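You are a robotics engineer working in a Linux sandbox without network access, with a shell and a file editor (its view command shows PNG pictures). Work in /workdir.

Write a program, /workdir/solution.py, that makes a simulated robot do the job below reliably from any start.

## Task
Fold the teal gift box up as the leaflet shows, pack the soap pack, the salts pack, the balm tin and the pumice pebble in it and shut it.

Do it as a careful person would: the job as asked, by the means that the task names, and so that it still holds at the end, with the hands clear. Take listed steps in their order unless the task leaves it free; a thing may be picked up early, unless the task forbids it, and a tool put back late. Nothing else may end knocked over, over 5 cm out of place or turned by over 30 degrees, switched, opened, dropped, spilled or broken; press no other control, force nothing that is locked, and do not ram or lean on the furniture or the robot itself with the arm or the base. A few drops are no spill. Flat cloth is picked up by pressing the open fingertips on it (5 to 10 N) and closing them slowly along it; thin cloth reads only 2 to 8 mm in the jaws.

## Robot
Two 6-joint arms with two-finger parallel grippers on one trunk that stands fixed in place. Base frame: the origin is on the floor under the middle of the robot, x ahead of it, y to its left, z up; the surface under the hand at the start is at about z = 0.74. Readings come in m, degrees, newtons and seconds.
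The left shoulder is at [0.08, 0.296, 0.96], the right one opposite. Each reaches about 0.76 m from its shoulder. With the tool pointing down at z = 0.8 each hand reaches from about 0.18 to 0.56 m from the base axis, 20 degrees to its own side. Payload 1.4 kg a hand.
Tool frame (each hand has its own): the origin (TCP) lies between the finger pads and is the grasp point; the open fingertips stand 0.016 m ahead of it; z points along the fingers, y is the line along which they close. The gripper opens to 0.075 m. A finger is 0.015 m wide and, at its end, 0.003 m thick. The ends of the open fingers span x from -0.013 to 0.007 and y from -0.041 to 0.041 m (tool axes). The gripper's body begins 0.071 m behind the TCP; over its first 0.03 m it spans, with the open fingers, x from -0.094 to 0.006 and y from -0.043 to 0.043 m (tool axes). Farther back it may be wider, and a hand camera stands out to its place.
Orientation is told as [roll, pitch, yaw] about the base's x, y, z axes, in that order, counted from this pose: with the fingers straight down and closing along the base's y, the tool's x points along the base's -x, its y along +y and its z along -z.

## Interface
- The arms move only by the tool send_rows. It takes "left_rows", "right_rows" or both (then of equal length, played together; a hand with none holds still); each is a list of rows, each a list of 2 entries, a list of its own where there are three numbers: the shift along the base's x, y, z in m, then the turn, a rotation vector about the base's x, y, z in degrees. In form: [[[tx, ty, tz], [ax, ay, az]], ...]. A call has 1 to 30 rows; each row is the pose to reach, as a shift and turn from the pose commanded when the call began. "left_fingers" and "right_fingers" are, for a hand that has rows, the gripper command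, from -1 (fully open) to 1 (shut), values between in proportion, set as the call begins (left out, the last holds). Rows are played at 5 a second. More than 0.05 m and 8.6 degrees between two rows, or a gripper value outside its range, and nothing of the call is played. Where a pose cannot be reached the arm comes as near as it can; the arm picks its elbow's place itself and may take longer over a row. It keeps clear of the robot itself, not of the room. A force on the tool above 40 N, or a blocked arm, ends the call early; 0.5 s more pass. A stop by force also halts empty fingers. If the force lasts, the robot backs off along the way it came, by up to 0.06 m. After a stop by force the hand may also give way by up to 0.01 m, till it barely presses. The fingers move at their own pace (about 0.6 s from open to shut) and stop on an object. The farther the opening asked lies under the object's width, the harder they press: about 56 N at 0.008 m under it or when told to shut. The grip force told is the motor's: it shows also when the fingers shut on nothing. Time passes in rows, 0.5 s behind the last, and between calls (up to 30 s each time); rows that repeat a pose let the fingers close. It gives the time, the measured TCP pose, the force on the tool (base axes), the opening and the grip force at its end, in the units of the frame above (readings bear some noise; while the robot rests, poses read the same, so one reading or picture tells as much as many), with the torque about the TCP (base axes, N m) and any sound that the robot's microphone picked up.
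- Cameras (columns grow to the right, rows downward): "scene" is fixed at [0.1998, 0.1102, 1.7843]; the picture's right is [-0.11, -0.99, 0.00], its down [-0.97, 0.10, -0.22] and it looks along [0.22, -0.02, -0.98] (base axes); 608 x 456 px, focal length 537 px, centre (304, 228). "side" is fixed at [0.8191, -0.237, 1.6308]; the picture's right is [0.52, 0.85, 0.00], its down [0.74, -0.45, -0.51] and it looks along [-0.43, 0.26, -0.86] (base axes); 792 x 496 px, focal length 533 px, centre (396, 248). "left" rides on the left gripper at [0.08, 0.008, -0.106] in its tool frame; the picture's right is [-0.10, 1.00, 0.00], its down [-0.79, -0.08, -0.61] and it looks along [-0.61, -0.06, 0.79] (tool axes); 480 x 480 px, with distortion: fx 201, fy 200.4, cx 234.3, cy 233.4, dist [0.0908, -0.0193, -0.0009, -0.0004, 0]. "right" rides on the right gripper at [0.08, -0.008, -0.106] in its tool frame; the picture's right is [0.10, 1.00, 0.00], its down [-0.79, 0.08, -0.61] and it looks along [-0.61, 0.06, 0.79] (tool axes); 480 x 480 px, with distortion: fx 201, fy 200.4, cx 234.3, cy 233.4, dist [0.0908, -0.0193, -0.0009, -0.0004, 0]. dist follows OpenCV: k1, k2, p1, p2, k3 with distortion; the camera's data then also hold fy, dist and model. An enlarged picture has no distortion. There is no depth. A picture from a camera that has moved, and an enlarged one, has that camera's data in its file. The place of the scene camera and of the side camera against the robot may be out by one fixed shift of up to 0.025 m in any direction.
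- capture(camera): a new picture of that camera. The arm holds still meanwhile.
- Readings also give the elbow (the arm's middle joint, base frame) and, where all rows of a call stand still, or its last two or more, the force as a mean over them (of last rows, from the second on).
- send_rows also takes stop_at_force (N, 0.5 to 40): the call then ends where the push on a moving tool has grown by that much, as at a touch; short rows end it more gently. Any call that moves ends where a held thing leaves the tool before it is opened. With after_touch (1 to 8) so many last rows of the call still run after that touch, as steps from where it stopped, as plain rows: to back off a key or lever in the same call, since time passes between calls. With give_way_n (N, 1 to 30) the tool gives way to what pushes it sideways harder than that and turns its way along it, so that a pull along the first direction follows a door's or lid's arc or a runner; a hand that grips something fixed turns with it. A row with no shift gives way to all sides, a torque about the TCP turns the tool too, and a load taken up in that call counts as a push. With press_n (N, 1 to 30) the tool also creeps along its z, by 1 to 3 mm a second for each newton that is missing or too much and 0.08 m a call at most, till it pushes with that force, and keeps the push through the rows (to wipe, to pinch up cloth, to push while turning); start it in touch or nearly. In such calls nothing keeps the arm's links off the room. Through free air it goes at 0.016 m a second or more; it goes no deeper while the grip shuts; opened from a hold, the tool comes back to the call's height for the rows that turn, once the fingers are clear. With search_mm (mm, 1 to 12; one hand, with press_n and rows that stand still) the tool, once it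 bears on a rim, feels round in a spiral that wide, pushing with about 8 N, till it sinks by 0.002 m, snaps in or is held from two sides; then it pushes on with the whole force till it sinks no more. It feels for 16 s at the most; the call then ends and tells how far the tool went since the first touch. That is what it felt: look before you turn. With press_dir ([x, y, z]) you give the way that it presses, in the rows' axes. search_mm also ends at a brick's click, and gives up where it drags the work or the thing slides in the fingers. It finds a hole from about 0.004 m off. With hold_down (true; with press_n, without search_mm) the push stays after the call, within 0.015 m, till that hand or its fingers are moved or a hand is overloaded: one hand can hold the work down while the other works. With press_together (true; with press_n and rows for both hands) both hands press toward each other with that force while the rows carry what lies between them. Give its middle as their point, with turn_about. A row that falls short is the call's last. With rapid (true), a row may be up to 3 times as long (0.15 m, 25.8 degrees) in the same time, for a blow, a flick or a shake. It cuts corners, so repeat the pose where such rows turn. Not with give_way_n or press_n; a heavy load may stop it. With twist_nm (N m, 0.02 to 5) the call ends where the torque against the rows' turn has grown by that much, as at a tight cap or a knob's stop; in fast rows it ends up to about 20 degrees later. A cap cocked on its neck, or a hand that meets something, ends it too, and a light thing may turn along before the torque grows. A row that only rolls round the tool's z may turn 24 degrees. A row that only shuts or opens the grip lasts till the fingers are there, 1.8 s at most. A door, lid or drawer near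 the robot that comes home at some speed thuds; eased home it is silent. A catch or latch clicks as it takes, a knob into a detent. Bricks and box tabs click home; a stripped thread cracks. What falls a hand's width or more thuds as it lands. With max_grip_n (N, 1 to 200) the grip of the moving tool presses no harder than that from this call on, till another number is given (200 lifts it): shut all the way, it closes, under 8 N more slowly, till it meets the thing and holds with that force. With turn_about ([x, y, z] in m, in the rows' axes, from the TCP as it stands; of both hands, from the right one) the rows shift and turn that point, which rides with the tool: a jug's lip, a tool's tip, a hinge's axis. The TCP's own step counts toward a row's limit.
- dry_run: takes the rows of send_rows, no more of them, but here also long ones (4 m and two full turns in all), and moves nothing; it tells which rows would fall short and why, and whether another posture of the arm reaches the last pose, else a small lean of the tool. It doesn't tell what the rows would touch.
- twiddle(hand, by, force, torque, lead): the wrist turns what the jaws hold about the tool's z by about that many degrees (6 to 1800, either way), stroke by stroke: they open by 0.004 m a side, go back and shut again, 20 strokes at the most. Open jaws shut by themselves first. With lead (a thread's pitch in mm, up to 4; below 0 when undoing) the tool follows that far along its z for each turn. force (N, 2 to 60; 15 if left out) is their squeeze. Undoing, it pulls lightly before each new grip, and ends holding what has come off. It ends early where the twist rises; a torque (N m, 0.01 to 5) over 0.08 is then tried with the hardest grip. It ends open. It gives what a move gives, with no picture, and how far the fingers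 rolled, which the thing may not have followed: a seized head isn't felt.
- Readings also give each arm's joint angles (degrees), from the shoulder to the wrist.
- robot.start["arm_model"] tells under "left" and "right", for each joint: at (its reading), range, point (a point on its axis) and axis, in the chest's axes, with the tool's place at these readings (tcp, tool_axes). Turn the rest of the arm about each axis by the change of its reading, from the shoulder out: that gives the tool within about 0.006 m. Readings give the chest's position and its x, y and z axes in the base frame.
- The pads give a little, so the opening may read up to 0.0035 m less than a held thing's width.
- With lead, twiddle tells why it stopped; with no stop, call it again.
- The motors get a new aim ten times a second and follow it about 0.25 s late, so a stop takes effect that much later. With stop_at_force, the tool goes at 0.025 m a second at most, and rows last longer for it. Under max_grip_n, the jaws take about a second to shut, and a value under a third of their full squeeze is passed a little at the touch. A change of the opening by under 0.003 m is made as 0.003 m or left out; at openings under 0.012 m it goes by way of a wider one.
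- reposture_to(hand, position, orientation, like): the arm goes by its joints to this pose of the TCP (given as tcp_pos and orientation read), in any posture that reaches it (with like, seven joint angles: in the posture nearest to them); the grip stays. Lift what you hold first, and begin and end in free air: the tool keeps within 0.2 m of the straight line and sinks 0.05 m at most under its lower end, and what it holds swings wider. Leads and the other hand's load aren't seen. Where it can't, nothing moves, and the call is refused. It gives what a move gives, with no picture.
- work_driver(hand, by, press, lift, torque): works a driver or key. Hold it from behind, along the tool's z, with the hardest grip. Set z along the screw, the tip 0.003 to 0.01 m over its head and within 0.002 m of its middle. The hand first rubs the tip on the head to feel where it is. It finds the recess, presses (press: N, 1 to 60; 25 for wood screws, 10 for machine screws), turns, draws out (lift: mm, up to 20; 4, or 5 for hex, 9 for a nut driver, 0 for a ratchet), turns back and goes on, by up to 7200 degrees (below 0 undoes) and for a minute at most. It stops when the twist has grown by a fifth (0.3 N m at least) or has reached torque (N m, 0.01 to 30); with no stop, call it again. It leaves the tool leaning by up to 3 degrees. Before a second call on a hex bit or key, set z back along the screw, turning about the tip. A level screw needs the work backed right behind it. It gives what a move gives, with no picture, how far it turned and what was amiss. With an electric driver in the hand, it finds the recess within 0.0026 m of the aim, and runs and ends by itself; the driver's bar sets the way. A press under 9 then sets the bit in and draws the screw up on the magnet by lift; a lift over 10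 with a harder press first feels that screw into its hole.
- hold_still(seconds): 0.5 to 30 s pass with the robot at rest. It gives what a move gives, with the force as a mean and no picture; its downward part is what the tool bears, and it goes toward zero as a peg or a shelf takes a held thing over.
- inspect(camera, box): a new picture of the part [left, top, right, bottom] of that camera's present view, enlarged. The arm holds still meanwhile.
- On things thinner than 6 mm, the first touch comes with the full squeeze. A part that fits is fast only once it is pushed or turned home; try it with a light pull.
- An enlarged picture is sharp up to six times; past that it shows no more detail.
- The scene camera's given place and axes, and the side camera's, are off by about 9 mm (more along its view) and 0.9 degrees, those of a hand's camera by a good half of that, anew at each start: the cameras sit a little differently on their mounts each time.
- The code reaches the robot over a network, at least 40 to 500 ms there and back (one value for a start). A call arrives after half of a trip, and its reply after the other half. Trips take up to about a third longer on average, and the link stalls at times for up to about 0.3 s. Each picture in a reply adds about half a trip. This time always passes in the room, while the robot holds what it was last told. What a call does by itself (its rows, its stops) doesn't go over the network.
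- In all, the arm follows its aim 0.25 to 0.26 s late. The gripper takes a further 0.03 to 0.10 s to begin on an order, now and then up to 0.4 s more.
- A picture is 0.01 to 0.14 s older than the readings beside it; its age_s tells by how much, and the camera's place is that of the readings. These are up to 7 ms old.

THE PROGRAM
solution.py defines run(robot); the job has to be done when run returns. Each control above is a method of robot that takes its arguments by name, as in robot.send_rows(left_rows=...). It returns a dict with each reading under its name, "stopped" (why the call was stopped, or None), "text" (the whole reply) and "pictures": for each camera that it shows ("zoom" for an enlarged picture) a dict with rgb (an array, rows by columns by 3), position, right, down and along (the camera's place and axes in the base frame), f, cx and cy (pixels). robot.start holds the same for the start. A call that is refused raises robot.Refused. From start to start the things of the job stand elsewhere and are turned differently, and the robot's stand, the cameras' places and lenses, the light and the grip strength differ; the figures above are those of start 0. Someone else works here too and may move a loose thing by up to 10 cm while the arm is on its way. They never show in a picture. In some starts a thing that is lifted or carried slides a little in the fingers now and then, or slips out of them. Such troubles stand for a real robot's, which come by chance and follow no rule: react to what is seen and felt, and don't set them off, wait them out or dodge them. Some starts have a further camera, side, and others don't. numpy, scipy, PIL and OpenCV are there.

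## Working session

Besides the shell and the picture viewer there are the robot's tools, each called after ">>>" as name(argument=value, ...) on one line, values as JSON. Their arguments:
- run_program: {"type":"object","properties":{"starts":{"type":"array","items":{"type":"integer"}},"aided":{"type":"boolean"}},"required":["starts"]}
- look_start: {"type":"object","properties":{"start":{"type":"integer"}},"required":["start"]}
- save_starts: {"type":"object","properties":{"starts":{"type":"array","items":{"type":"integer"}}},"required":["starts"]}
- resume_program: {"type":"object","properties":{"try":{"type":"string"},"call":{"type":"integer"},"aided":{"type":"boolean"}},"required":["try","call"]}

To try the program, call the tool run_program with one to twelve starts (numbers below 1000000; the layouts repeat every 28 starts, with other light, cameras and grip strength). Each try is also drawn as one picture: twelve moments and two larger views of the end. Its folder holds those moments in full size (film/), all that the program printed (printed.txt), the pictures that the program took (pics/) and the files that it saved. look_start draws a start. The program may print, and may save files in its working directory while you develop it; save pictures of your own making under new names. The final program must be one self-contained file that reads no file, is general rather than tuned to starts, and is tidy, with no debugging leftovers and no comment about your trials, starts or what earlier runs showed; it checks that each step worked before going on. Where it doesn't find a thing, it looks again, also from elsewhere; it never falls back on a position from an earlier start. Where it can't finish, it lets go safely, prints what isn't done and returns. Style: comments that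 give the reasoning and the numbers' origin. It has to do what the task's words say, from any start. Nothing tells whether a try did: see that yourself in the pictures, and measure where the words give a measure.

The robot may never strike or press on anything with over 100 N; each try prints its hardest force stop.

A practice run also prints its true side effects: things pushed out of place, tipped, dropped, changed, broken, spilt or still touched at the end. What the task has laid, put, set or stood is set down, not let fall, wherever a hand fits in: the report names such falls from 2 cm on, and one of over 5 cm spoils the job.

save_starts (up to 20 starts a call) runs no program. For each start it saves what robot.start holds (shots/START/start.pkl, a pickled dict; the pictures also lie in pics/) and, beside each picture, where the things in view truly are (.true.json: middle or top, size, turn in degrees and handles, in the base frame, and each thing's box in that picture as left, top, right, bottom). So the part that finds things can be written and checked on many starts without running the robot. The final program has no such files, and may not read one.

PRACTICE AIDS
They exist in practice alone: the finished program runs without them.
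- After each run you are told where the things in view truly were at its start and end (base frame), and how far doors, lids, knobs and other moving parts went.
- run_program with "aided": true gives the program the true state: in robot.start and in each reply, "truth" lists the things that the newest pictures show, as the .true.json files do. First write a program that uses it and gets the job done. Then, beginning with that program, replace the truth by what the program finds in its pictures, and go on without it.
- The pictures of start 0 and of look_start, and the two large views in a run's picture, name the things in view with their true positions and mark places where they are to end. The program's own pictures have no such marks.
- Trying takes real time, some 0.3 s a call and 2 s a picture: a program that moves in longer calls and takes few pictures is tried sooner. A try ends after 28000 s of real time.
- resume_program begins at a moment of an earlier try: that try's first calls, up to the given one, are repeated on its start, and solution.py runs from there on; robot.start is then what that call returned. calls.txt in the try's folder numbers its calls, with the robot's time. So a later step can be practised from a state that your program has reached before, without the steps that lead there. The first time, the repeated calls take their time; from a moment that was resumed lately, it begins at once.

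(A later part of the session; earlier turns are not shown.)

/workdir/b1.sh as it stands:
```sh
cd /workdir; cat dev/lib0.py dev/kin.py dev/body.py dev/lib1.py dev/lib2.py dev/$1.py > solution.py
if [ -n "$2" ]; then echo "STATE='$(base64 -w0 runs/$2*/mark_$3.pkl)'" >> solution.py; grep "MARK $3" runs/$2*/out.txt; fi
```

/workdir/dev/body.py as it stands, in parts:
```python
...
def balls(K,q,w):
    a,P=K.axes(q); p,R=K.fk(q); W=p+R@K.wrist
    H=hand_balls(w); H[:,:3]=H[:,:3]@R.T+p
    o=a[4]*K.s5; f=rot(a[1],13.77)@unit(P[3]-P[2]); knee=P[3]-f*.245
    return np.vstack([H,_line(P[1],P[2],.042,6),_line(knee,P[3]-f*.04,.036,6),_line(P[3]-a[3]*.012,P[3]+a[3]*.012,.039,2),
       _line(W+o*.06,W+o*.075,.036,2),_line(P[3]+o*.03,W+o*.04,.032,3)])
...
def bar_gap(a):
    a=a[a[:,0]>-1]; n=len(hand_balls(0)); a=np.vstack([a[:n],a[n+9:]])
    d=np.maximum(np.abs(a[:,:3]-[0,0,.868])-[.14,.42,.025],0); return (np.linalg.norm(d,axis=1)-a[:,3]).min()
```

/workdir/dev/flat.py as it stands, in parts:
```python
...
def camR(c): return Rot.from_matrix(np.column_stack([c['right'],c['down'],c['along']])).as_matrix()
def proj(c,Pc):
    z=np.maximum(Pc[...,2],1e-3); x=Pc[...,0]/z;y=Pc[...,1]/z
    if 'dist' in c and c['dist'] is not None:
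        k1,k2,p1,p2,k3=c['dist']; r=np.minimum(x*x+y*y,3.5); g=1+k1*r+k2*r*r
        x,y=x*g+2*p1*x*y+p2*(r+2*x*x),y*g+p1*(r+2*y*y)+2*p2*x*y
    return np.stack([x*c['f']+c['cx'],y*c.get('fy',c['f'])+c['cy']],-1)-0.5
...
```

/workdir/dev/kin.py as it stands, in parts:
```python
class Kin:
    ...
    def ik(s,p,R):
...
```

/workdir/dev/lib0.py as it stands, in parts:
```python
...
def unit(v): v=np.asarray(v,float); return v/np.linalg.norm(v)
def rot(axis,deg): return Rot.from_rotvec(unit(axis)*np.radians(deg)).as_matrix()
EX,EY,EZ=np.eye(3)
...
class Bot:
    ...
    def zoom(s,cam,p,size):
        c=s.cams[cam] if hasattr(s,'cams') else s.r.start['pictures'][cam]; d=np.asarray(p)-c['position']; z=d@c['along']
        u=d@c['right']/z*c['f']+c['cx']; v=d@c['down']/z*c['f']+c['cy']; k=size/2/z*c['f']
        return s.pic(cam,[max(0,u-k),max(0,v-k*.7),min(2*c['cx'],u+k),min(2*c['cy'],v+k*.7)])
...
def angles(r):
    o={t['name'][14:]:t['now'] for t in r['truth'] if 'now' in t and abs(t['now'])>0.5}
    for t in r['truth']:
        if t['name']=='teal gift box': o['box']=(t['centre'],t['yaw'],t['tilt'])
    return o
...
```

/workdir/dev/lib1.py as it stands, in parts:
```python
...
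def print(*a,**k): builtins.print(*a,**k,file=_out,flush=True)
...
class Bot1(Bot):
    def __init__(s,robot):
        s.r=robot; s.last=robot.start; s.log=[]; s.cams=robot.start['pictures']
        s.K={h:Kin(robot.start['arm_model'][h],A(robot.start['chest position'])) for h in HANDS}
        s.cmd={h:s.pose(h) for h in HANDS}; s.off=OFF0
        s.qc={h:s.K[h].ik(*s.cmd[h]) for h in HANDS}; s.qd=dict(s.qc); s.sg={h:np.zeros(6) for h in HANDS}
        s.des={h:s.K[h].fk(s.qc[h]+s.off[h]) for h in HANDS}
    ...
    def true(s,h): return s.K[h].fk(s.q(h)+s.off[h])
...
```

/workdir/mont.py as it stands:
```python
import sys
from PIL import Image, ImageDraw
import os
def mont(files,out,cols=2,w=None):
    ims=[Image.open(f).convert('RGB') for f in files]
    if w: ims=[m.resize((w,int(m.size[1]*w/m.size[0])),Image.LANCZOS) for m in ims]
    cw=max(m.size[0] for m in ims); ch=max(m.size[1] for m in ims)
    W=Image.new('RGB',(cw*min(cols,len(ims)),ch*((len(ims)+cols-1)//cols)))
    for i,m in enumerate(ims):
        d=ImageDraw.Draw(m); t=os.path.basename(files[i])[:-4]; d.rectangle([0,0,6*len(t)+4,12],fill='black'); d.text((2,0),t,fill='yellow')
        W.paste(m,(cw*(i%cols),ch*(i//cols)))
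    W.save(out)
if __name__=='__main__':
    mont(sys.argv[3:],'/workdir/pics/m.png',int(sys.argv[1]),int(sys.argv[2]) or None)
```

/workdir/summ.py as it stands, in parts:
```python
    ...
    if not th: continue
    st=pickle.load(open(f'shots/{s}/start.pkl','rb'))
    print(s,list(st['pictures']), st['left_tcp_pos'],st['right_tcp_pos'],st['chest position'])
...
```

>>> run_program(starts=[1,5,7,13,14,15], aided=true)

```text
start 1: the program ran to its end; ended at 8 s after 11 calls; force stops 0; side effects: none; picture: runs/035_start1/film.png
truly, at the start (base frame, m): teal gift box middle [0.384, 0.113, 0.741], turned -164.0 degrees; soap pack middle [0.346, 0.401, 0.751], turned 178.0 degrees; teal gift box inside top [0.385, 0.111, 0.743], turned -164.0 degrees; salts pack middle [0.466, -0.288, 0.751], turned 3.0 degrees; balm tin middle [0.368, -0.315, 0.75], turned -84.0 degrees; pumice pebble middle [0.448, 0.451, 0.751], turned -122.0 degrees; teal gift box right back ear middle [0.295, -0.033, 0.741], turned to 0.0 degrees (shut 90.0, open 0.0); teal gift box right lid wing middle [0.336, -0.14, 0.741], turned to 0.0 degrees (shut 90.0, open 0.0); teal gift box wall top middle [0.345, 0.25, 0.741], turned to -0.0 degrees (shut 90.0, open 0.0); teal gift box front wall middle [0.353, 0.224, 0.741], turned to -0.0 degrees (shut 90.0, open 0.0); teal gift box inner wall middle [0.338, 0.276, 0.741], turned to 0.0 degrees (shut 90.0, open 0.0); teal gift box right front ear middle [0.232, 0.191, 0.741], turned to -0.0 degrees (shut 90.0, open 0.0); teal gift box right side middle [0.263, 0.078, 0.741], turned to 0.0 degrees (shut 90.0, open 0.0); teal gift box back wall middle [0.416, 0.001, 0.741], turned to -0.0 degrees (shut 90.0,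 open 0.0); teal gift box left front ear middle [0.473, 0.26, 0.741], turned to -0.0 degrees (shut 90.0, open 0.0); teal gift box lid middle [0.446, -0.105, 0.741], turned to 0.0 degrees (shut 90.0, open 0.0)
truly, at the end (base frame, m): teal gift box middle [0.384, 0.113, 0.741], turned -164.0 degrees; soap pack middle [0.346, 0.401, 0.751], turned 178.0 degrees; teal gift box inside top [0.385, 0.111, 0.743], turned -164.0 degrees; salts pack middle [0.466, -0.288, 0.751], turned 3.0 degrees; balm tin middle [0.368, -0.315, 0.75], turned -84.0 degrees; pumice pebble middle [0.448, 0.451, 0.751], turned -122.0 degrees; teal gift box inner wall middle [0.338, 0.276, 0.741], turned to 0.0 degrees (shut 90.0, open 0.0); teal gift box wall top middle [0.345, 0.25, 0.741], turned to -0.0 degrees (shut 90.0, open 0.0); teal gift box left front ear middle [0.473, 0.26, 0.741], turned to -0.0 degrees (shut 90.0, open 0.0); teal gift box front wall middle [0.353, 0.224, 0.741], turned to -0.0 degrees (shut 90.0, open 0.0); teal gift box lid flap middle [0.475, -0.207, 0.741], turned to 0.0 degrees (shut 90.0, open 0.0); teal gift box right lid wing middle [0.336, -0.14, 0.741], turned to 0.0 degrees (shut 90.0, open 0.0); teal gift box left side middle [0.505, 0.147, 0.741], turned to 0.0 degrees (shut 90.0, open 0.0); teal gift box lid middle [0.446, -0.105, 0.741], turned to 0.0 degrees (shut 90.0, open 0.0); teal gift box right front ear middle [0.232, 0.191, 0.741], turned to -0.0 degrees (shut 90.0, open 0.0); teal gift box right side middle [0.263, 0.078, 0.741], turned to 0.0 degrees (shut 90.0, open 0.0)
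truly, parts that move: teal gift box right back ear turns from 90 (shut) to 0 (open) degrees: 0 at the start, 0 to 0 on the way, 0 at the end; teal gift box right lid wing turns from 90 (shut) to 0 (open) degrees: 0 at the start, 0 to 0 on the way, 0 at the end; teal gift box wall top turns from 90 (shut) to 0 (open) degrees: -0 at the start, -0 to -0 on the way, -0 at the end; teal gift box front wall turns from 90 (shut) to 0 (open) degrees: -0 at the start, -0 to -0 on the way, -0 at the end; teal gift box inner wall turns from 90 (shut) to 0 (open) degrees: 0 at the start, 0 to 0 on the way, 0 at the end; teal gift box right front ear turns from 90 (shut) to 0 (open) degrees: -0 at the start, -0 to -0 on the way, -0 at the end; teal gift box right side turns from 90 (shut) to 0 (open) degrees: 0 at the start, 0 to 0 on the way, 0 at the end; teal gift box back wall turns from 90 (shut) to 0 (open) degrees: -0 at the start, -0 to -0 on the way, -0 at the end
1798726196.2765877 1798726205.0302377 7.9

start 5: the program ran to its end; ended at 9 s after 11 calls; force stops 0; side effects: none; picture: runs/035_start5/film.png
truly, at the start (base frame, m): teal gift box middle [0.491, 0.063, 0.741], turned 160.0 degrees; soap pack middle [0.351, 0.33, 0.751], turned -59.0 degrees; teal gift box inside top [0.49, 0.061, 0.743], turned 160.0 degrees; salts pack middle [0.509, -0.359, 0.751], turned -1.0 degrees; balm tin middle [0.416, -0.412, 0.75], turned 127.0 degrees; pumice pebble middle [0.503, 0.363, 0.751], turned -136.0 degrees; teal gift box right lid wing middle [0.305, -0.114, 0.741], turned to 0.0 degrees (shut 90.0, open 0.0); teal gift box lid middle [0.415, -0.15, 0.741], turned to 0.0 degrees (shut 90.0, open 0.0); teal gift box right back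 ear middle [0.334, -0.003, 0.741], turned to 0.0 degrees (shut 90.0, open 0.0); teal gift box lid flap middle [0.379, -0.25, 0.741], turned to 0.0 degrees (shut 90.0, open 0.0); teal gift box right side middle [0.373, 0.105, 0.741], turned to 0.0 degrees (shut 90.0, open 0.0); teal gift box back wall middle [0.452, -0.046, 0.741], turned to -0.0 degrees (shut 90.0, open 0.0); teal gift box right front ear middle [0.412, 0.216, 0.741], turned to -0.0 degrees (shut 90.0, open 0.0); teal gift box left lid wing middle [0.523, -0.192, 0.741], turned to 0.0 degrees (shut 90.0, open 0.0); teal gift box front wall middle [0.53, 0.172, 0.741], turned to -0.0 degrees (shut 90.0, open 0.0); teal gift box left back ear middle [0.57, -0.088, 0.741], turned to 0.0 degrees (shut 90.0, open 0.0)
truly, at the end (base frame, m): teal gift box middle [0.491, 0.063, 0.741], turned 160.0 degrees; soap pack middle [0.351, 0.33, 0.751], turned -59.0 degrees; teal gift box inside top [0.49, 0.061, 0.743], turned 160.0 degrees; salts pack middle [0.509, -0.359, 0.751], turned -1.0 degrees; balm tin middle [0.416, -0.412, 0.75], turned 127.0 degrees; pumice pebble middle [0.503, 0.363, 0.751], turned -136.0 degrees; teal gift box lid flap middle [0.379, -0.25, 0.741], turned to 0.0 degrees (shut 90.0, open 0.0); teal gift box right front ear middle [0.412, 0.216, 0.741], turned to -0.0 degrees (shut 90.0, open 0.0); teal gift box lid middle [0.415, -0.15, 0.741], turned to 0.0 degrees (shut 90.0, open 0.0); teal gift box inner wall middle [0.548, 0.223, 0.741], turned to 0.0 degrees (shut 90.0, open 0.0); teal gift box left lid wing middle [0.523, -0.192, 0.741], turned to 0.0 degrees (shut 90.0, open 0.0); teal gift box wall top middle [0.539, 0.198, 0.741], turned to -0.0 degrees (shut 90.0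, open 0.0); teal gift box front wall middle [0.53, 0.172, 0.741], turned to -0.0 degrees (shut 90.0, open 0.0); teal gift box right side middle [0.373, 0.105, 0.741], turned to 0.0 degrees (shut 90.0, open 0.0); teal gift box right lid wing middle [0.305, -0.114, 0.741], turned to 0.0 degrees (shut 90.0, open 0.0); teal gift box back wall middle [0.452, -0.046, 0.741], turned to -0.0 degrees (shut 90.0, open 0.0)
truly, parts that move: teal gift box right lid wing turns from 90 (shut) to 0 (open) degrees: 0 at the start, 0 to 0 on the way, 0 at the end; teal gift box lid turns from 90 (shut) to 0 (open) degrees: 0 at the start, 0 to 0 on the way, 0 at the end; teal gift box right back ear turns from 90 (shut) to 0 (open) degrees: 0 at the start, 0 to 0 on the way, 0 at the end; teal gift box lid flap turns from 90 (shut) to 0 (open) degrees: 0 at the start, 0 to 0 on the way, 0 at the end; teal gift box right side turns from 90 (shut) to 0 (open) degrees: 0 at the start, 0 to 0 on the way, 0 at the end; teal gift box back wall turns from 90 (shut) to 0 (open) degrees: -0 at the start, -0 to -0 on the way, -0 at the end; teal gift box right front ear turns from 90 (shut) to 0 (open) degrees: -0 at the start, -0 to -0 on the way, -0 at the end; teal gift box left lid wing turns from 90 (shut) to 0 (open) degrees: 0 at the start, 0 to 0 on the way, 0 at the end
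1798726215.626384 1798726224.3651314 8.5

start 7: the program ran to its end; ended at 12 s after 11 calls; force stops 0; side effects: none; picture: runs/035_start7/film.png
truly, at the start (base frame, m): teal gift box middle [0.422, -0.029, 0.741], turned 151.0 degrees; soap pack middle [0.407, 0.344, 0.751], turned 148.0 degrees; teal gift box inside top [0.421, -0.03, 0.743], turned 151.0 degrees; salts pack middle [0.516, -0.404, 0.751], turned -99.0 degrees; balm tin middle [0.42, -0.394, 0.75], turned 71.0 degrees; pumice pebble middle [0.562, 0.364, 0.751], turned 113.0 degrees; teal gift box right side middle [0.312, 0.031, 0.741], turned to 0.0 degrees (shut 90.0, open 0.0); teal gift box right front ear middle [0.368, 0.135, 0.741], turned to -0.0 degrees (shut 90.0, open 0.0); teal gift box front wall middle [0.477, 0.073, 0.741], turned to -0.0 degrees (shut 90.0, open 0.0); teal gift box right back ear middle [0.257, -0.07, 0.741], turned to 0.0 degrees (shut 90.0, open 0.0); teal gift box wall top middle [0.49, 0.097, 0.741], turned to -0.0 degrees (shut 90.0, open 0.0); teal gift box inner wall middle [0.503, 0.121, 0.741], turned to -0.0 degrees (shut 90.0, open 0.0); teal gift box back wall middle [0.367, -0.13, 0.741], turned to -0.0 degrees (shut 90.0, open 0.0); teal gift box lid flap middle [0.263, -0.321, 0.741], turned to 0.0 degrees (shut 90.0, open 0.0); teal gift box left side middle [0.532, -0.089, 0.741], turned to 0.0 degrees (shut 90.0, open 0.0); teal gift box left lid wing middle [0.414, -0.286, 0.741], turned to 0.0 degrees (shut 90.0, open 0.0)
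truly, at the end (base frame, m): teal gift box middle [0.422, -0.029, 0.741], turned 151.0 degrees; soap pack middle [0.407, 0.344, 0.751], turned 148.0 degrees; teal gift box inside top [0.421, -0.03, 0.743], turned 151.0 degrees; salts pack middle [0.516, -0.404, 0.751], turned -99.0 degrees; balm tin middle [0.42, -0.394, 0.75], turned 71.0 degrees; pumice pebble middle [0.562, 0.364, 0.751], turned 113.0 degrees; teal gift box left lid wing middle [0.414, -0.286, 0.741], turned to 0.0 degrees (shut 90.0, open 0.0); teal gift box lid middle [0.314, -0.227, 0.741], turned to -0.0 degrees (shut 90.0, open 0.0); teal gift box left back ear middle [0.477, -0.19, 0.741], turned to 0.0 degrees (shut 90.0, open 0.0); teal gift box lid flap middle [0.263, -0.321, 0.741], turned to 0.0 degrees (shut 90.0, open 0.0); teal gift box back wall middle [0.367, -0.13, 0.741], turned to -0.0 degrees (shut 90.0, open 0.0); teal gift box right front ear middle [0.368, 0.135, 0.741], turned to -0.0 degrees (shut 90.0, open 0.0); teal gift box inner wall middle [0.503, 0.121, 0.741], turned to -0.0 degrees (shut 90.0, open 0.0); teal gift box wall top middle [0.49, 0.097, 0.741], turned to -0.0 degrees (shut 90.0, open 0.0); teal gift box right lid wing middle [0.211, -0.175, 0.741], turned to 0.0 degrees (shut 90.0, open 0.0); teal gift box front wall middle [0.477, 0.073, 0.741], turned to -0.0 degrees (shut 90.0, open 0.0)
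truly, parts that move: teal gift box right side turns from 90 (shut) to 0 (open) degrees: 0 at the start, 0 to 0 on the way, 0 at the end; teal gift box right front ear turns from 90 (shut) to 0 (open) degrees: -0 at the start, -0 to -0 on the way, -0 at the end; teal gift box front wall turns from 90 (shut) to 0 (open) degrees: -0 at the start, -0 to -0 on the way, -0 at the end; teal gift box right back ear turns from 90 (shut) to 0 (open) degrees: 0 at the start, 0 to 0 on the way, 0 at the end; teal gift box wall top turns from 90 (shut) to 0 (open) degrees: -0 at the start, -0 to -0 on the way, -0 at the end; teal gift box inner wall turns from 90 (shut) to 0 (open) degrees: -0 at the start, -0 to -0 on the way, -0 at the end; teal gift box back wall turns from 90 (shut) to 0 (open) degrees: -0 at the start, -0 to -0 on the way, -0 at the end; teal gift box lid flap turns from 90 (shut) to 0 (open) degrees: 0 at the start, 0 to 0 on the way, 0 at the end
1798726214.0206618 1798726224.6813264 10.8

start 13: the program ran to its end; ended at 11 s after 11 calls; force stops 0; side effects: none; picture: runs/035_start13/film.png
truly, at the start (base frame, m): teal gift box middle [0.383, 0.115, 0.741], turned -141.0 degrees; soap pack middle [0.318, 0.425, 0.751], turned 165.0 degrees; teal gift box inside top [0.384, 0.114, 0.743], turned -141.0 degrees; salts pack middle [0.454, -0.304, 0.751], turned 103.0 degrees; balm tin middle [0.312, -0.29, 0.75], turned -32.0 degrees; pumice pebble middle [0.473, 0.464, 0.751], turned -50.0 degrees; teal gift box right back ear middle [0.357, -0.053, 0.741], turned to 0.0 degrees (shut 90.0, open 0.0); teal gift box right side middle [0.285, 0.037, 0.741], turned to 0.0 degrees (shut 90.0, open 0.0); teal gift box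 right lid wing middle [0.436, -0.136, 0.741], turned to 0.0 degrees (shut 90.0, open 0.0); teal gift box back wall middle [0.456, 0.025, 0.741], turned to -0.0 degrees (shut 90.0, open 0.0); teal gift box front wall middle [0.311, 0.206, 0.741], turned to -0.0 degrees (shut 90.0, open 0.0); teal gift box wall top middle [0.294, 0.227, 0.741], turned to -0.0 degrees (shut 90.0, open 0.0); teal gift box inner wall middle [0.277, 0.248, 0.741], turned to 0.0 degrees (shut 90.0, open 0.0); teal gift box lid middle [0.525, -0.062, 0.741], turned to 0.0 degrees (shut 90.0, open 0.0); teal gift box right front ear middle [0.212, 0.129, 0.741], turned to -0.0 degrees (shut 90.0, open 0.0); teal gift box left front ear middle [0.408, 0.285, 0.741], turned to -0.0 degrees (shut 90.0, open 0.0)
truly, at the end (base frame, m): teal gift box middle [0.383, 0.115, 0.741], turned -141.0 degrees; soap pack middle [0.318, 0.425, 0.751], turned 165.0 degrees; teal gift box inside top [0.384, 0.114, 0.743], turned -141.0 degrees; salts pack middle [0.454, -0.304, 0.751], turned 103.0 degrees; balm tin middle [0.312, -0.29, 0.75], turned -32.0 degrees; pumice pebble middle [0.473, 0.464, 0.751], turned -50.0 degrees; teal gift box left front ear middle [0.408, 0.285, 0.741], turned to -0.0 degrees (shut 90.0, open 0.0); teal gift box wall top middle [0.294, 0.227, 0.741], turned to -0.0 degrees (shut 90.0, open 0.0); teal gift box front wall middle [0.311, 0.206, 0.741], turned to -0.0 degrees (shut 90.0, open 0.0); teal gift box left side middle [0.482, 0.194, 0.741], turned to 0.0 degrees (shut 90.0, open 0.0); teal gift box inner wall middle [0.277, 0.248, 0.741], turned to 0.0 degrees (shut 90.0, open 0.0); teal gift box right lid wing middle [0.436, -0.136, 0.741], turned to 0.0 degrees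 (shut 90.0, open 0.0); teal gift box lid flap middle [0.591, -0.144, 0.741], turned to 0.0 degrees (shut 90.0, open 0.0); teal gift box left back ear middle [0.553, 0.104, 0.741], turned to 0.0 degrees (shut 90.0, open 0.0); teal gift box right back ear middle [0.357, -0.053, 0.741], turned to 0.0 degrees (shut 90.0, open 0.0); teal gift box right front ear middle [0.212, 0.129, 0.741], turned to -0.0 degrees (shut 90.0, open 0.0)
truly, parts that move: teal gift box right back ear turns from 90 (shut) to 0 (open) degrees: 0 at the start, 0 to 0 on the way, 0 at the end; teal gift box right side turns from 90 (shut) to 0 (open) degrees: 0 at the start, 0 to 0 on the way, 0 at the end; teal gift box right lid wing turns from 90 (shut) to 0 (open) degrees: 0 at the start, 0 to 0 on the way, 0 at the end; teal gift box back wall turns from 90 (shut) to 0 (open) degrees: -0 at the start, -0 to -0 on the way, -0 at the end; teal gift box front wall turns from 90 (shut) to 0 (open) degrees: -0 at the start, -0 to -0 on the way, -0 at the end; teal gift box wall top turns from 90 (shut) to 0 (open) degrees: -0 at the start, -0 to -0 on the way, -0 at the end; teal gift box inner wall turns from 90 (shut) to 0 (open) degrees: 0 at the start, 0 to 0 on the way, 0 at the end; teal gift box lid turns from 90 (shut) to 0 (open) degrees: 0 at the start, 0 to 0 on the way, 0 at the end
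1798726196.3509893 1798726206.69253 10.2

start 14: the program ran to its end; ended at 9 s after 11 calls; force stops 0; side effects: none; picture: runs/035_start14/film.png
truly, at the start (base frame, m): teal gift box middle [0.498, -0.039, 0.741], turned 163.0 degrees; soap pack middle [0.417, 0.23, 0.751], turned -42.0 degrees; teal gift box inside top [0.498, -0.041, 0.743], turned 163.0 degrees; salts pack middle [0.542, -0.505, 0.751], turned 173.0 degrees; balm tin middle [0.343, -0.514, 0.75], turned 69.0 degrees; pumice pebble middle [0.573, 0.248, 0.751], turned 131.0 degrees; teal gift box right side middle [0.378, -0.003, 0.741], turned to 0.0 degrees (shut 90.0, open 0.0); teal gift box right front ear middle [0.412, 0.11, 0.741], turned to -0.0 degrees (shut 90.0, open 0.0); teal gift box right back ear middle [0.345, -0.113, 0.741], turned to 0.0 degrees (shut 90.0, open 0.0); teal gift box lid flap middle [0.402, -0.357, 0.741], turned to 0.0 degrees (shut 90.0, open 0.0); teal gift box front wall middle [0.531, 0.072, 0.741], turned to -0.0 degrees (shut 90.0, open 0.0); teal gift box right lid wing middle [0.321, -0.226, 0.741], turned to 0.0 degrees (shut 90.0, open 0.0); teal gift box back wall middle [0.465, -0.15, 0.741], turned to -0.0 degrees (shut 90.0, open 0.0); teal gift box wall top middle [0.539, 0.098, 0.741], turned to -0.0 degrees (shut 90.0, open 0.0); teal gift box inner wall middle [0.547, 0.124, 0.741], turned to 0.0 degrees (shut 90.0, open 0.0); teal gift box lid middle [0.433, -0.256, 0.741], turned to 0.0 degrees (shut 90.0, open 0.0)
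truly, at the end (base frame, m): teal gift box middle [0.498, -0.039, 0.741], turned 163.0 degrees; soap pack middle [0.417, 0.23, 0.751], turned -42.0 degrees; teal gift box inside top [0.498, -0.041, 0.743], turned 163.0 degrees; salts pack middle [0.542, -0.505, 0.751], turned 173.0 degrees; balm tin middle [0.343, -0.514, 0.75], turned 69.0 degrees; pumice pebble middle [0.573, 0.248, 0.751], turned 131.0 degrees; teal gift box lid flap middle [0.402, -0.357, 0.741], turned to 0.0 degrees (shut 90.0, open 0.0); teal gift box lid middle [0.433, -0.256, 0.741], turned to 0.0 degrees (shut 90.0, open 0.0); teal gift box right lid wing middle [0.321, -0.226, 0.741], turned to 0.0 degrees (shut 90.0, open 0.0); teal gift box left lid wing middle [0.543, -0.292, 0.741], turned to 0.0 degrees (shut 90.0, open 0.0); teal gift box back wall middle [0.465, -0.15, 0.741], turned to -0.0 degrees (shut 90.0, open 0.0); teal gift box right back ear middle [0.345, -0.113, 0.741], turned to 0.0 degrees (shut 90.0, open 0.0); teal gift box right front ear middle [0.412, 0.11, 0.741], turned to -0.0 degrees (shut 90.0, open 0.0); teal gift box left back ear middle [0.585, -0.186, 0.741], turned to 0.0 degrees (shut 90.0, open 0.0); teal gift box inner wall middle [0.547, 0.124, 0.741], turned to 0.0 degrees (shut 90.0, open 0.0); teal gift box wall top middle [0.539, 0.098, 0.741], turned to -0.0 degrees (shut 90.0, open 0.0)
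truly, parts that move: teal gift box right side turns from 90 (shut) to 0 (open) degrees: 0 at the start, 0 to 0 on the way, 0 at the end; teal gift box right front ear turns from 90 (shut) to 0 (open) degrees: -0 at the start, -0 to -0 on the way, -0 at the end; teal gift box right back ear turns from 90 (shut) to 0 (open) degrees: 0 at the start, 0 to 0 on the way, 0 at the end; teal gift box lid flap turns from 90 (shut) to 0 (open) degrees: 0 at the start, 0 to 0 on the way, 0 at the end; teal gift box front wall turns from 90 (shut) to 0 (open) degrees: -0 at the start, -0 to -0 on the way, -0 at the end; teal gift box right lid wing turns from 90 (shut) to 0 (open) degrees: 0 at the start, 0 to 0 on the way, 0 at the end; teal gift box back wall turns from 90 (shut) to 0 (open) degrees: -0 at the start, -0 to -0 on the way, -0 at the end; teal gift box wall top turns from 90 (shut) to 0 (open) degrees: -0 at the start, -0 to -0 on the way, -0 at the end
1798726196.0547392 1798726205.2829325 8.2

start 15: the program ran to its end; ended at 11 s after 11 calls; force stops 0; side effects: none; picture: runs/035_start15/film.png
truly, at the start (base frame, m): teal gift box middle [0.51, 0.094, 0.741], turned -163.0 degrees; soap pack middle [0.426, 0.345, 0.751], turned 59.0 degrees; teal gift box inside top [0.511, 0.092, 0.743], turned -163.0 degrees; salts pack middle [0.568, -0.415, 0.751], turned 105.0 degrees; balm tin middle [0.445, -0.423, 0.75], turned -173.0 degrees; pumice pebble middle [0.581, 0.342, 0.751], turned -160.0 degrees; teal gift box inner wall middle [0.46, 0.256, 0.741], turned to 0.0 degrees (shut 90.0, open 0.0); teal gift box right front ear middle [0.356, 0.169, 0.741], turned to -0.0 degrees (shut 90.0, open 0.0); teal gift box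 wall top middle [0.468, 0.23, 0.741], turned to -0.0 degrees (shut 90.0, open 0.0); teal gift box front wall middle [0.476, 0.204, 0.741], turned to -0.0 degrees (shut 90.0, open 0.0); teal gift box right lid wing middle [0.468, -0.16, 0.741], turned to 0.0 degrees (shut 90.0, open 0.0)
truly, at the end (base frame, m): teal gift box middle [0.51, 0.094, 0.741], turned -163.0 degrees; soap pack middle [0.426, 0.345, 0.751], turned 59.0 degrees; teal gift box inside top [0.511, 0.092, 0.743], turned -163.0 degrees; salts pack middle [0.568, -0.415, 0.751], turned 105.0 degrees; balm tin middle [0.445, -0.423, 0.75], turned -173.0 degrees; pumice pebble middle [0.581, 0.342, 0.751], turned -160.0 degrees; teal gift box inner wall middle [0.46, 0.256, 0.741], turned to 0.0 degrees (shut 90.0, open 0.0); teal gift box wall top middle [0.468, 0.23, 0.741], turned to -0.0 degrees (shut 90.0, open 0.0); teal gift box front wall middle [0.476, 0.204, 0.741], turned to -0.0 degrees (shut 90.0, open 0.0); teal gift box right front ear middle [0.356, 0.169, 0.741], turned to -0.0 degrees (shut 90.0, open 0.0); teal gift box right lid wing middle [0.468, -0.16, 0.741], turned to 0.0 degrees (shut 90.0, open 0.0); teal gift box left front ear middle [0.595, 0.243, 0.741], turned to -0.0 degrees (shut 90.0, open 0.0); teal gift box lid flap middle [0.609, -0.224, 0.741], turned to 0.0 degrees (shut 90.0, open 0.0); teal gift box right side middle [0.39, 0.056, 0.741], turned to 0.0 degrees (shut 90.0, open 0.0); teal gift box right back ear middle [0.425, -0.054, 0.741], turned to 0.0 degrees (shut 90.0, open 0.0); teal gift box lid middle [0.577, -0.122, 0.741], turned to 0.0 degrees (shut 90.0, open 0.0)
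truly, parts that move: teal gift box inner wall turns from 90 (shut) to 0 (open) degrees: 0 at the start, 0 to 0 on the way, 0 at the end; teal gift box right front ear turns from 90 (shut) to 0 (open) degrees: -0 at the start, -0 to -0 on the way, -0 at the end; teal gift box wall top turns from 90 (shut) to 0 (open) degrees: -0 at the start, -0 to -0 on the way, -0 at the end; teal gift box front wall turns from 90 (shut) to 0 (open) degrees: -0 at the start, -0 to -0 on the way, -0 at the end; teal gift box right lid wing turns from 90 (shut) to 0 (open) degrees: 0 at the start, 0 to 0 on the way, 0 at the end; teal gift box right side turns from 90 (shut) to 0 (open) degrees: 0 at the start, 0 to 0 on the way, 0 at the end; teal gift box right back ear turns from 90 (shut) to 0 (open) degrees: 0 at the start, 0 to 0 on the way, 0 at the end; teal gift box lid turns from 90 (shut) to 0 (open) degrees: 0 at the start, 0 to 0 on the way, 0 at the end
1798726194.17909 1798726203.9825459 9.8
```

```bash
cd /workdir
cat > dev/a6.py <<'E'
exec(open('dev/lib0.py').read()); exec(open('dev/flat.py').read())
ims=[]
for s in range(28):
    st=pickle.load(open(f'shots/{s}/start.pkl','rb')); c=st['pictures']['scene']
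    xs=np.arange(.95,.1,-.005); ys=np.arange(.6,-.65,-.005)
    P=np.stack(np.broadcast_arrays(xs[:,None],ys[None],.74),-1)
    uv=proj(c,(P-c['position'])@camR(c)); im=cv2.remap(c['rgb'],uv[...,0].astype('f4'),uv[...,1].astype('f4'),1)
    for x in (.2,.4,.6,.8): cv2.line(im,(0,int((.95-x)/.005)),(250,int((.95-x)/.005)),(255,0,0),1)
    cv2.putText(im,str(s),(2,14),0,.5,(0,0,255),2); ims.append(im)
cv2.imwrite('pics/lay.png',np.vstack([np.hstack(ims[i:i+6]+[ims[0]*0]*(6-len(ims[i:i+6]))) for i in range(0,28,6)])[...,::-1])
print(st['arm_model']['left']['range'])
E
python3 dev/a6.py
```

```text
[[-148.0, 173.0], [-88.0, 118.0], [0.0, 0.0], [2.0, 175.0], [-88.0, 88.0], [2.0, 178.0], [-118.0, 118.0]]
```

View /workdir/pics/lay.png

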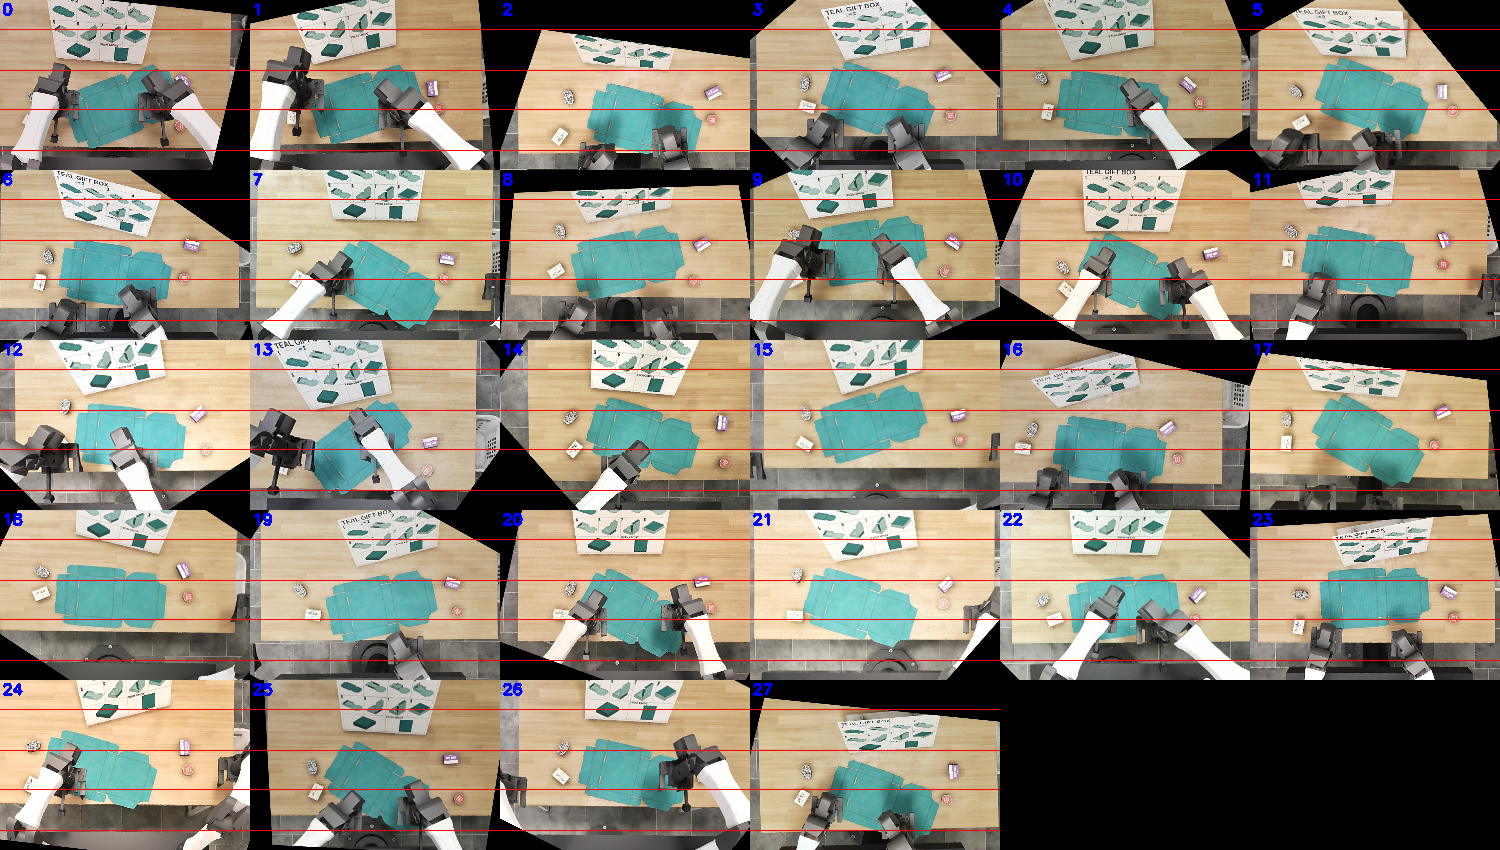

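```bash
cd /workdir; cat > dev/off.py <<'E'
for f in ('lib0','kin','body','flat'): exec(open(f'/workdir/dev/{f}.py').read())
A=np.array
st=pickle.load(open('/workdir/shots/0/start.pkl','rb'))
K={h:Kin(st['arm_model'][h],A(st['chest position'])) for h in ('left','right')}
def sd(x): return np.sin(np.radians(x))
def cd(x): return np.cos(np.radians(x))
def tool(z,x=None,y=None):
    z=unit(z)
    if x is None: x=np.cross(y,z)
    x=unit(A(x)-z*(z@x)); return np.column_stack([x,np.cross(z,x),z])
def margin(K,q): return min((q-K.rng[:,0]-[0,0,20,0,10,0]).min(),(K.rng[:,1]-q-[0,0,0,0,10,0]).min())
E
cat > dev/a7.py <<'E'
exec(open('dev/off.py').read())
def feas(h,p,psi,T=58):
    out=A([cd(psi),sd(psi),0]); best=None
    for be in (0,10,-10,20,-20,30,-30):
      for xs in (1,-1):
        al=np.cross(EZ,out)*xs; ok=True
        for t,w in ((-3,60),(T,40),(30,40)):
            u=out*cd(t)+EZ*sd(t); R=rot(u,be)@tool(out*sd(t)-EZ*cd(t),x=al); q=K[h].ik(p+u*w/2000,R)
            if margin(K[h],q)<4 or bar_gap(balls(K[h],q,60))<.01: ok=False;break
        if ok: return str(abs(be)//10)
    return '.'
ys=np.arange(.4,-.41,-.05)
for grp in ((-30,0,30,-90),(150,180,210,90),(60,120,-60,-120)):
  print('left arm; y .4..-.4; psi',grp)
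  for x in np.arange(.62,.19,-.04):
    print('%.2f'%x,'   '.join(''.join(feas('left',A([x,y,.743]),psi) for y in ys) for psi in grp))
E
time python3 dev/a7.py
```

```text
left arm; y .4..-.4; psi (-30, 0, 30, -90)
0.62 .................   .................   .................   .332333..........
0.58 3312.............   .................   .2133333.........   33222233.........
0.54 111002...........   00000123.........   001112223........   321111223........
0.50 0000000..........   000000012........   00000011233......   2110001123.......
0.46 00000000.........   0000000123.......   000000001233.....   2100000112.......
0.42 0000000001.......   00000000023......   000000000123.....   10000000023......
0.38 00000000001......   112110000123.....   0000000000123....   10000000012......
0.34 000111211002.....   233322211........   110000000012.....   000000000012.....
0.30 1222223332223....   23..3333.........   2222222..........   00000000000......
0.26 3................   .................   .................   11111111111......
0.22 .................   .................   .................   22222222222......
left arm; y .4..-.4; psi (150, 180, 210, 90)
0.62 .................   .................   .................   3233.............
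0.58 .................   .................   .................   22233............
0.54 .................   .................   .................   111233...........
0.50 .................   .................   .................   001123...........
0.46 .................   .................   .................   0001223..........
0.42 .................   .................   ......33333......   0000123..........
0.38 33...............   .................   ...3332222333....   0000123..........
0.34 233..............   .................   ..332211122233...   0000013..........
0.30 1113.............   3...333..........   .3111111111223...   000001...........
0.26 0001.............   00000222333......   .1000000003333...   11111............
0.22 .333333..........   233..............   0333.............   22222............
left arm; y .4..-.4; psi (60, 120, -60, -120)
0.62 .3333333.........   .................   3333.............   .................
0.58 222222233........   .................   222223...........   ......333........
0.54 111111123........   33...............   11111222.........   ...3333333.......
0.50 0000001233.......   233..............   000000112........   ..332222223......
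0.46 0000001123.......   223..............   000000000........   ..322111123......
0.42 0000000123.......   1223.............   0000000001.......   .32211000123.....
0.38 0000000123.......   0123.............   0000000000.......   .32100000012.....
0.34 0000000123.......   00123............   00000000002......   3210000000123....
0.30 000000022........   00012............   00000000000......   2100000000033....
0.26 33333............   1111.............   13333333333......   .111111111.......
0.22 .................   3333.............   3................   .33333333........
real	0m14.783s
user	0m14.628s
sys	0m0.146s
```

```bash
cd /workdir
ls runs/035_start1/pics; python3 mont.py 4 380 runs/035_start{1,5,7}/pics/*{left,right}.png; python3 - <<'E'
import json,glob,pickle
print({tuple(t['foot_top_z']) for f in glob.glob('/workdir/shots/*/pics/*scene.true.json') for t in json.load(open(f))['things'] if t['name']=='teal gift box'})
print({tuple(t['size']) for f in glob.glob('/workdir/shots/*/pics/*scene.true.json') for t in json.load(open(f))['things'] if 'size' in t})
print({tuple(round(x,3) for x in pickle.load(open(f,'rb'))['chest position']) for f in glob.glob('/workdir/shots/*/start.pkl')})
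E
```

```text
000_left.json
000_left.png
000_right.json
000_right.png
000_scene.json
000_scene.png
000_side.json
000_side.png
003_scene.json
003_scene.png
006_left.json
006_left.png
007_right.json
007_right.png
010_left.json
010_left.png
011_right.json
011_right.png
{(0.74, 0.743)}
{(0.075, 0.05, 0.022), (0.176, 0.146), (0.074, 0.044, 0.022), (0.052, 0.052, 0.021), (0.07, 0.046, 0.022), (0.203, 0.183, 0.003)}
{(0.0, 0.0, 0.96)}
```

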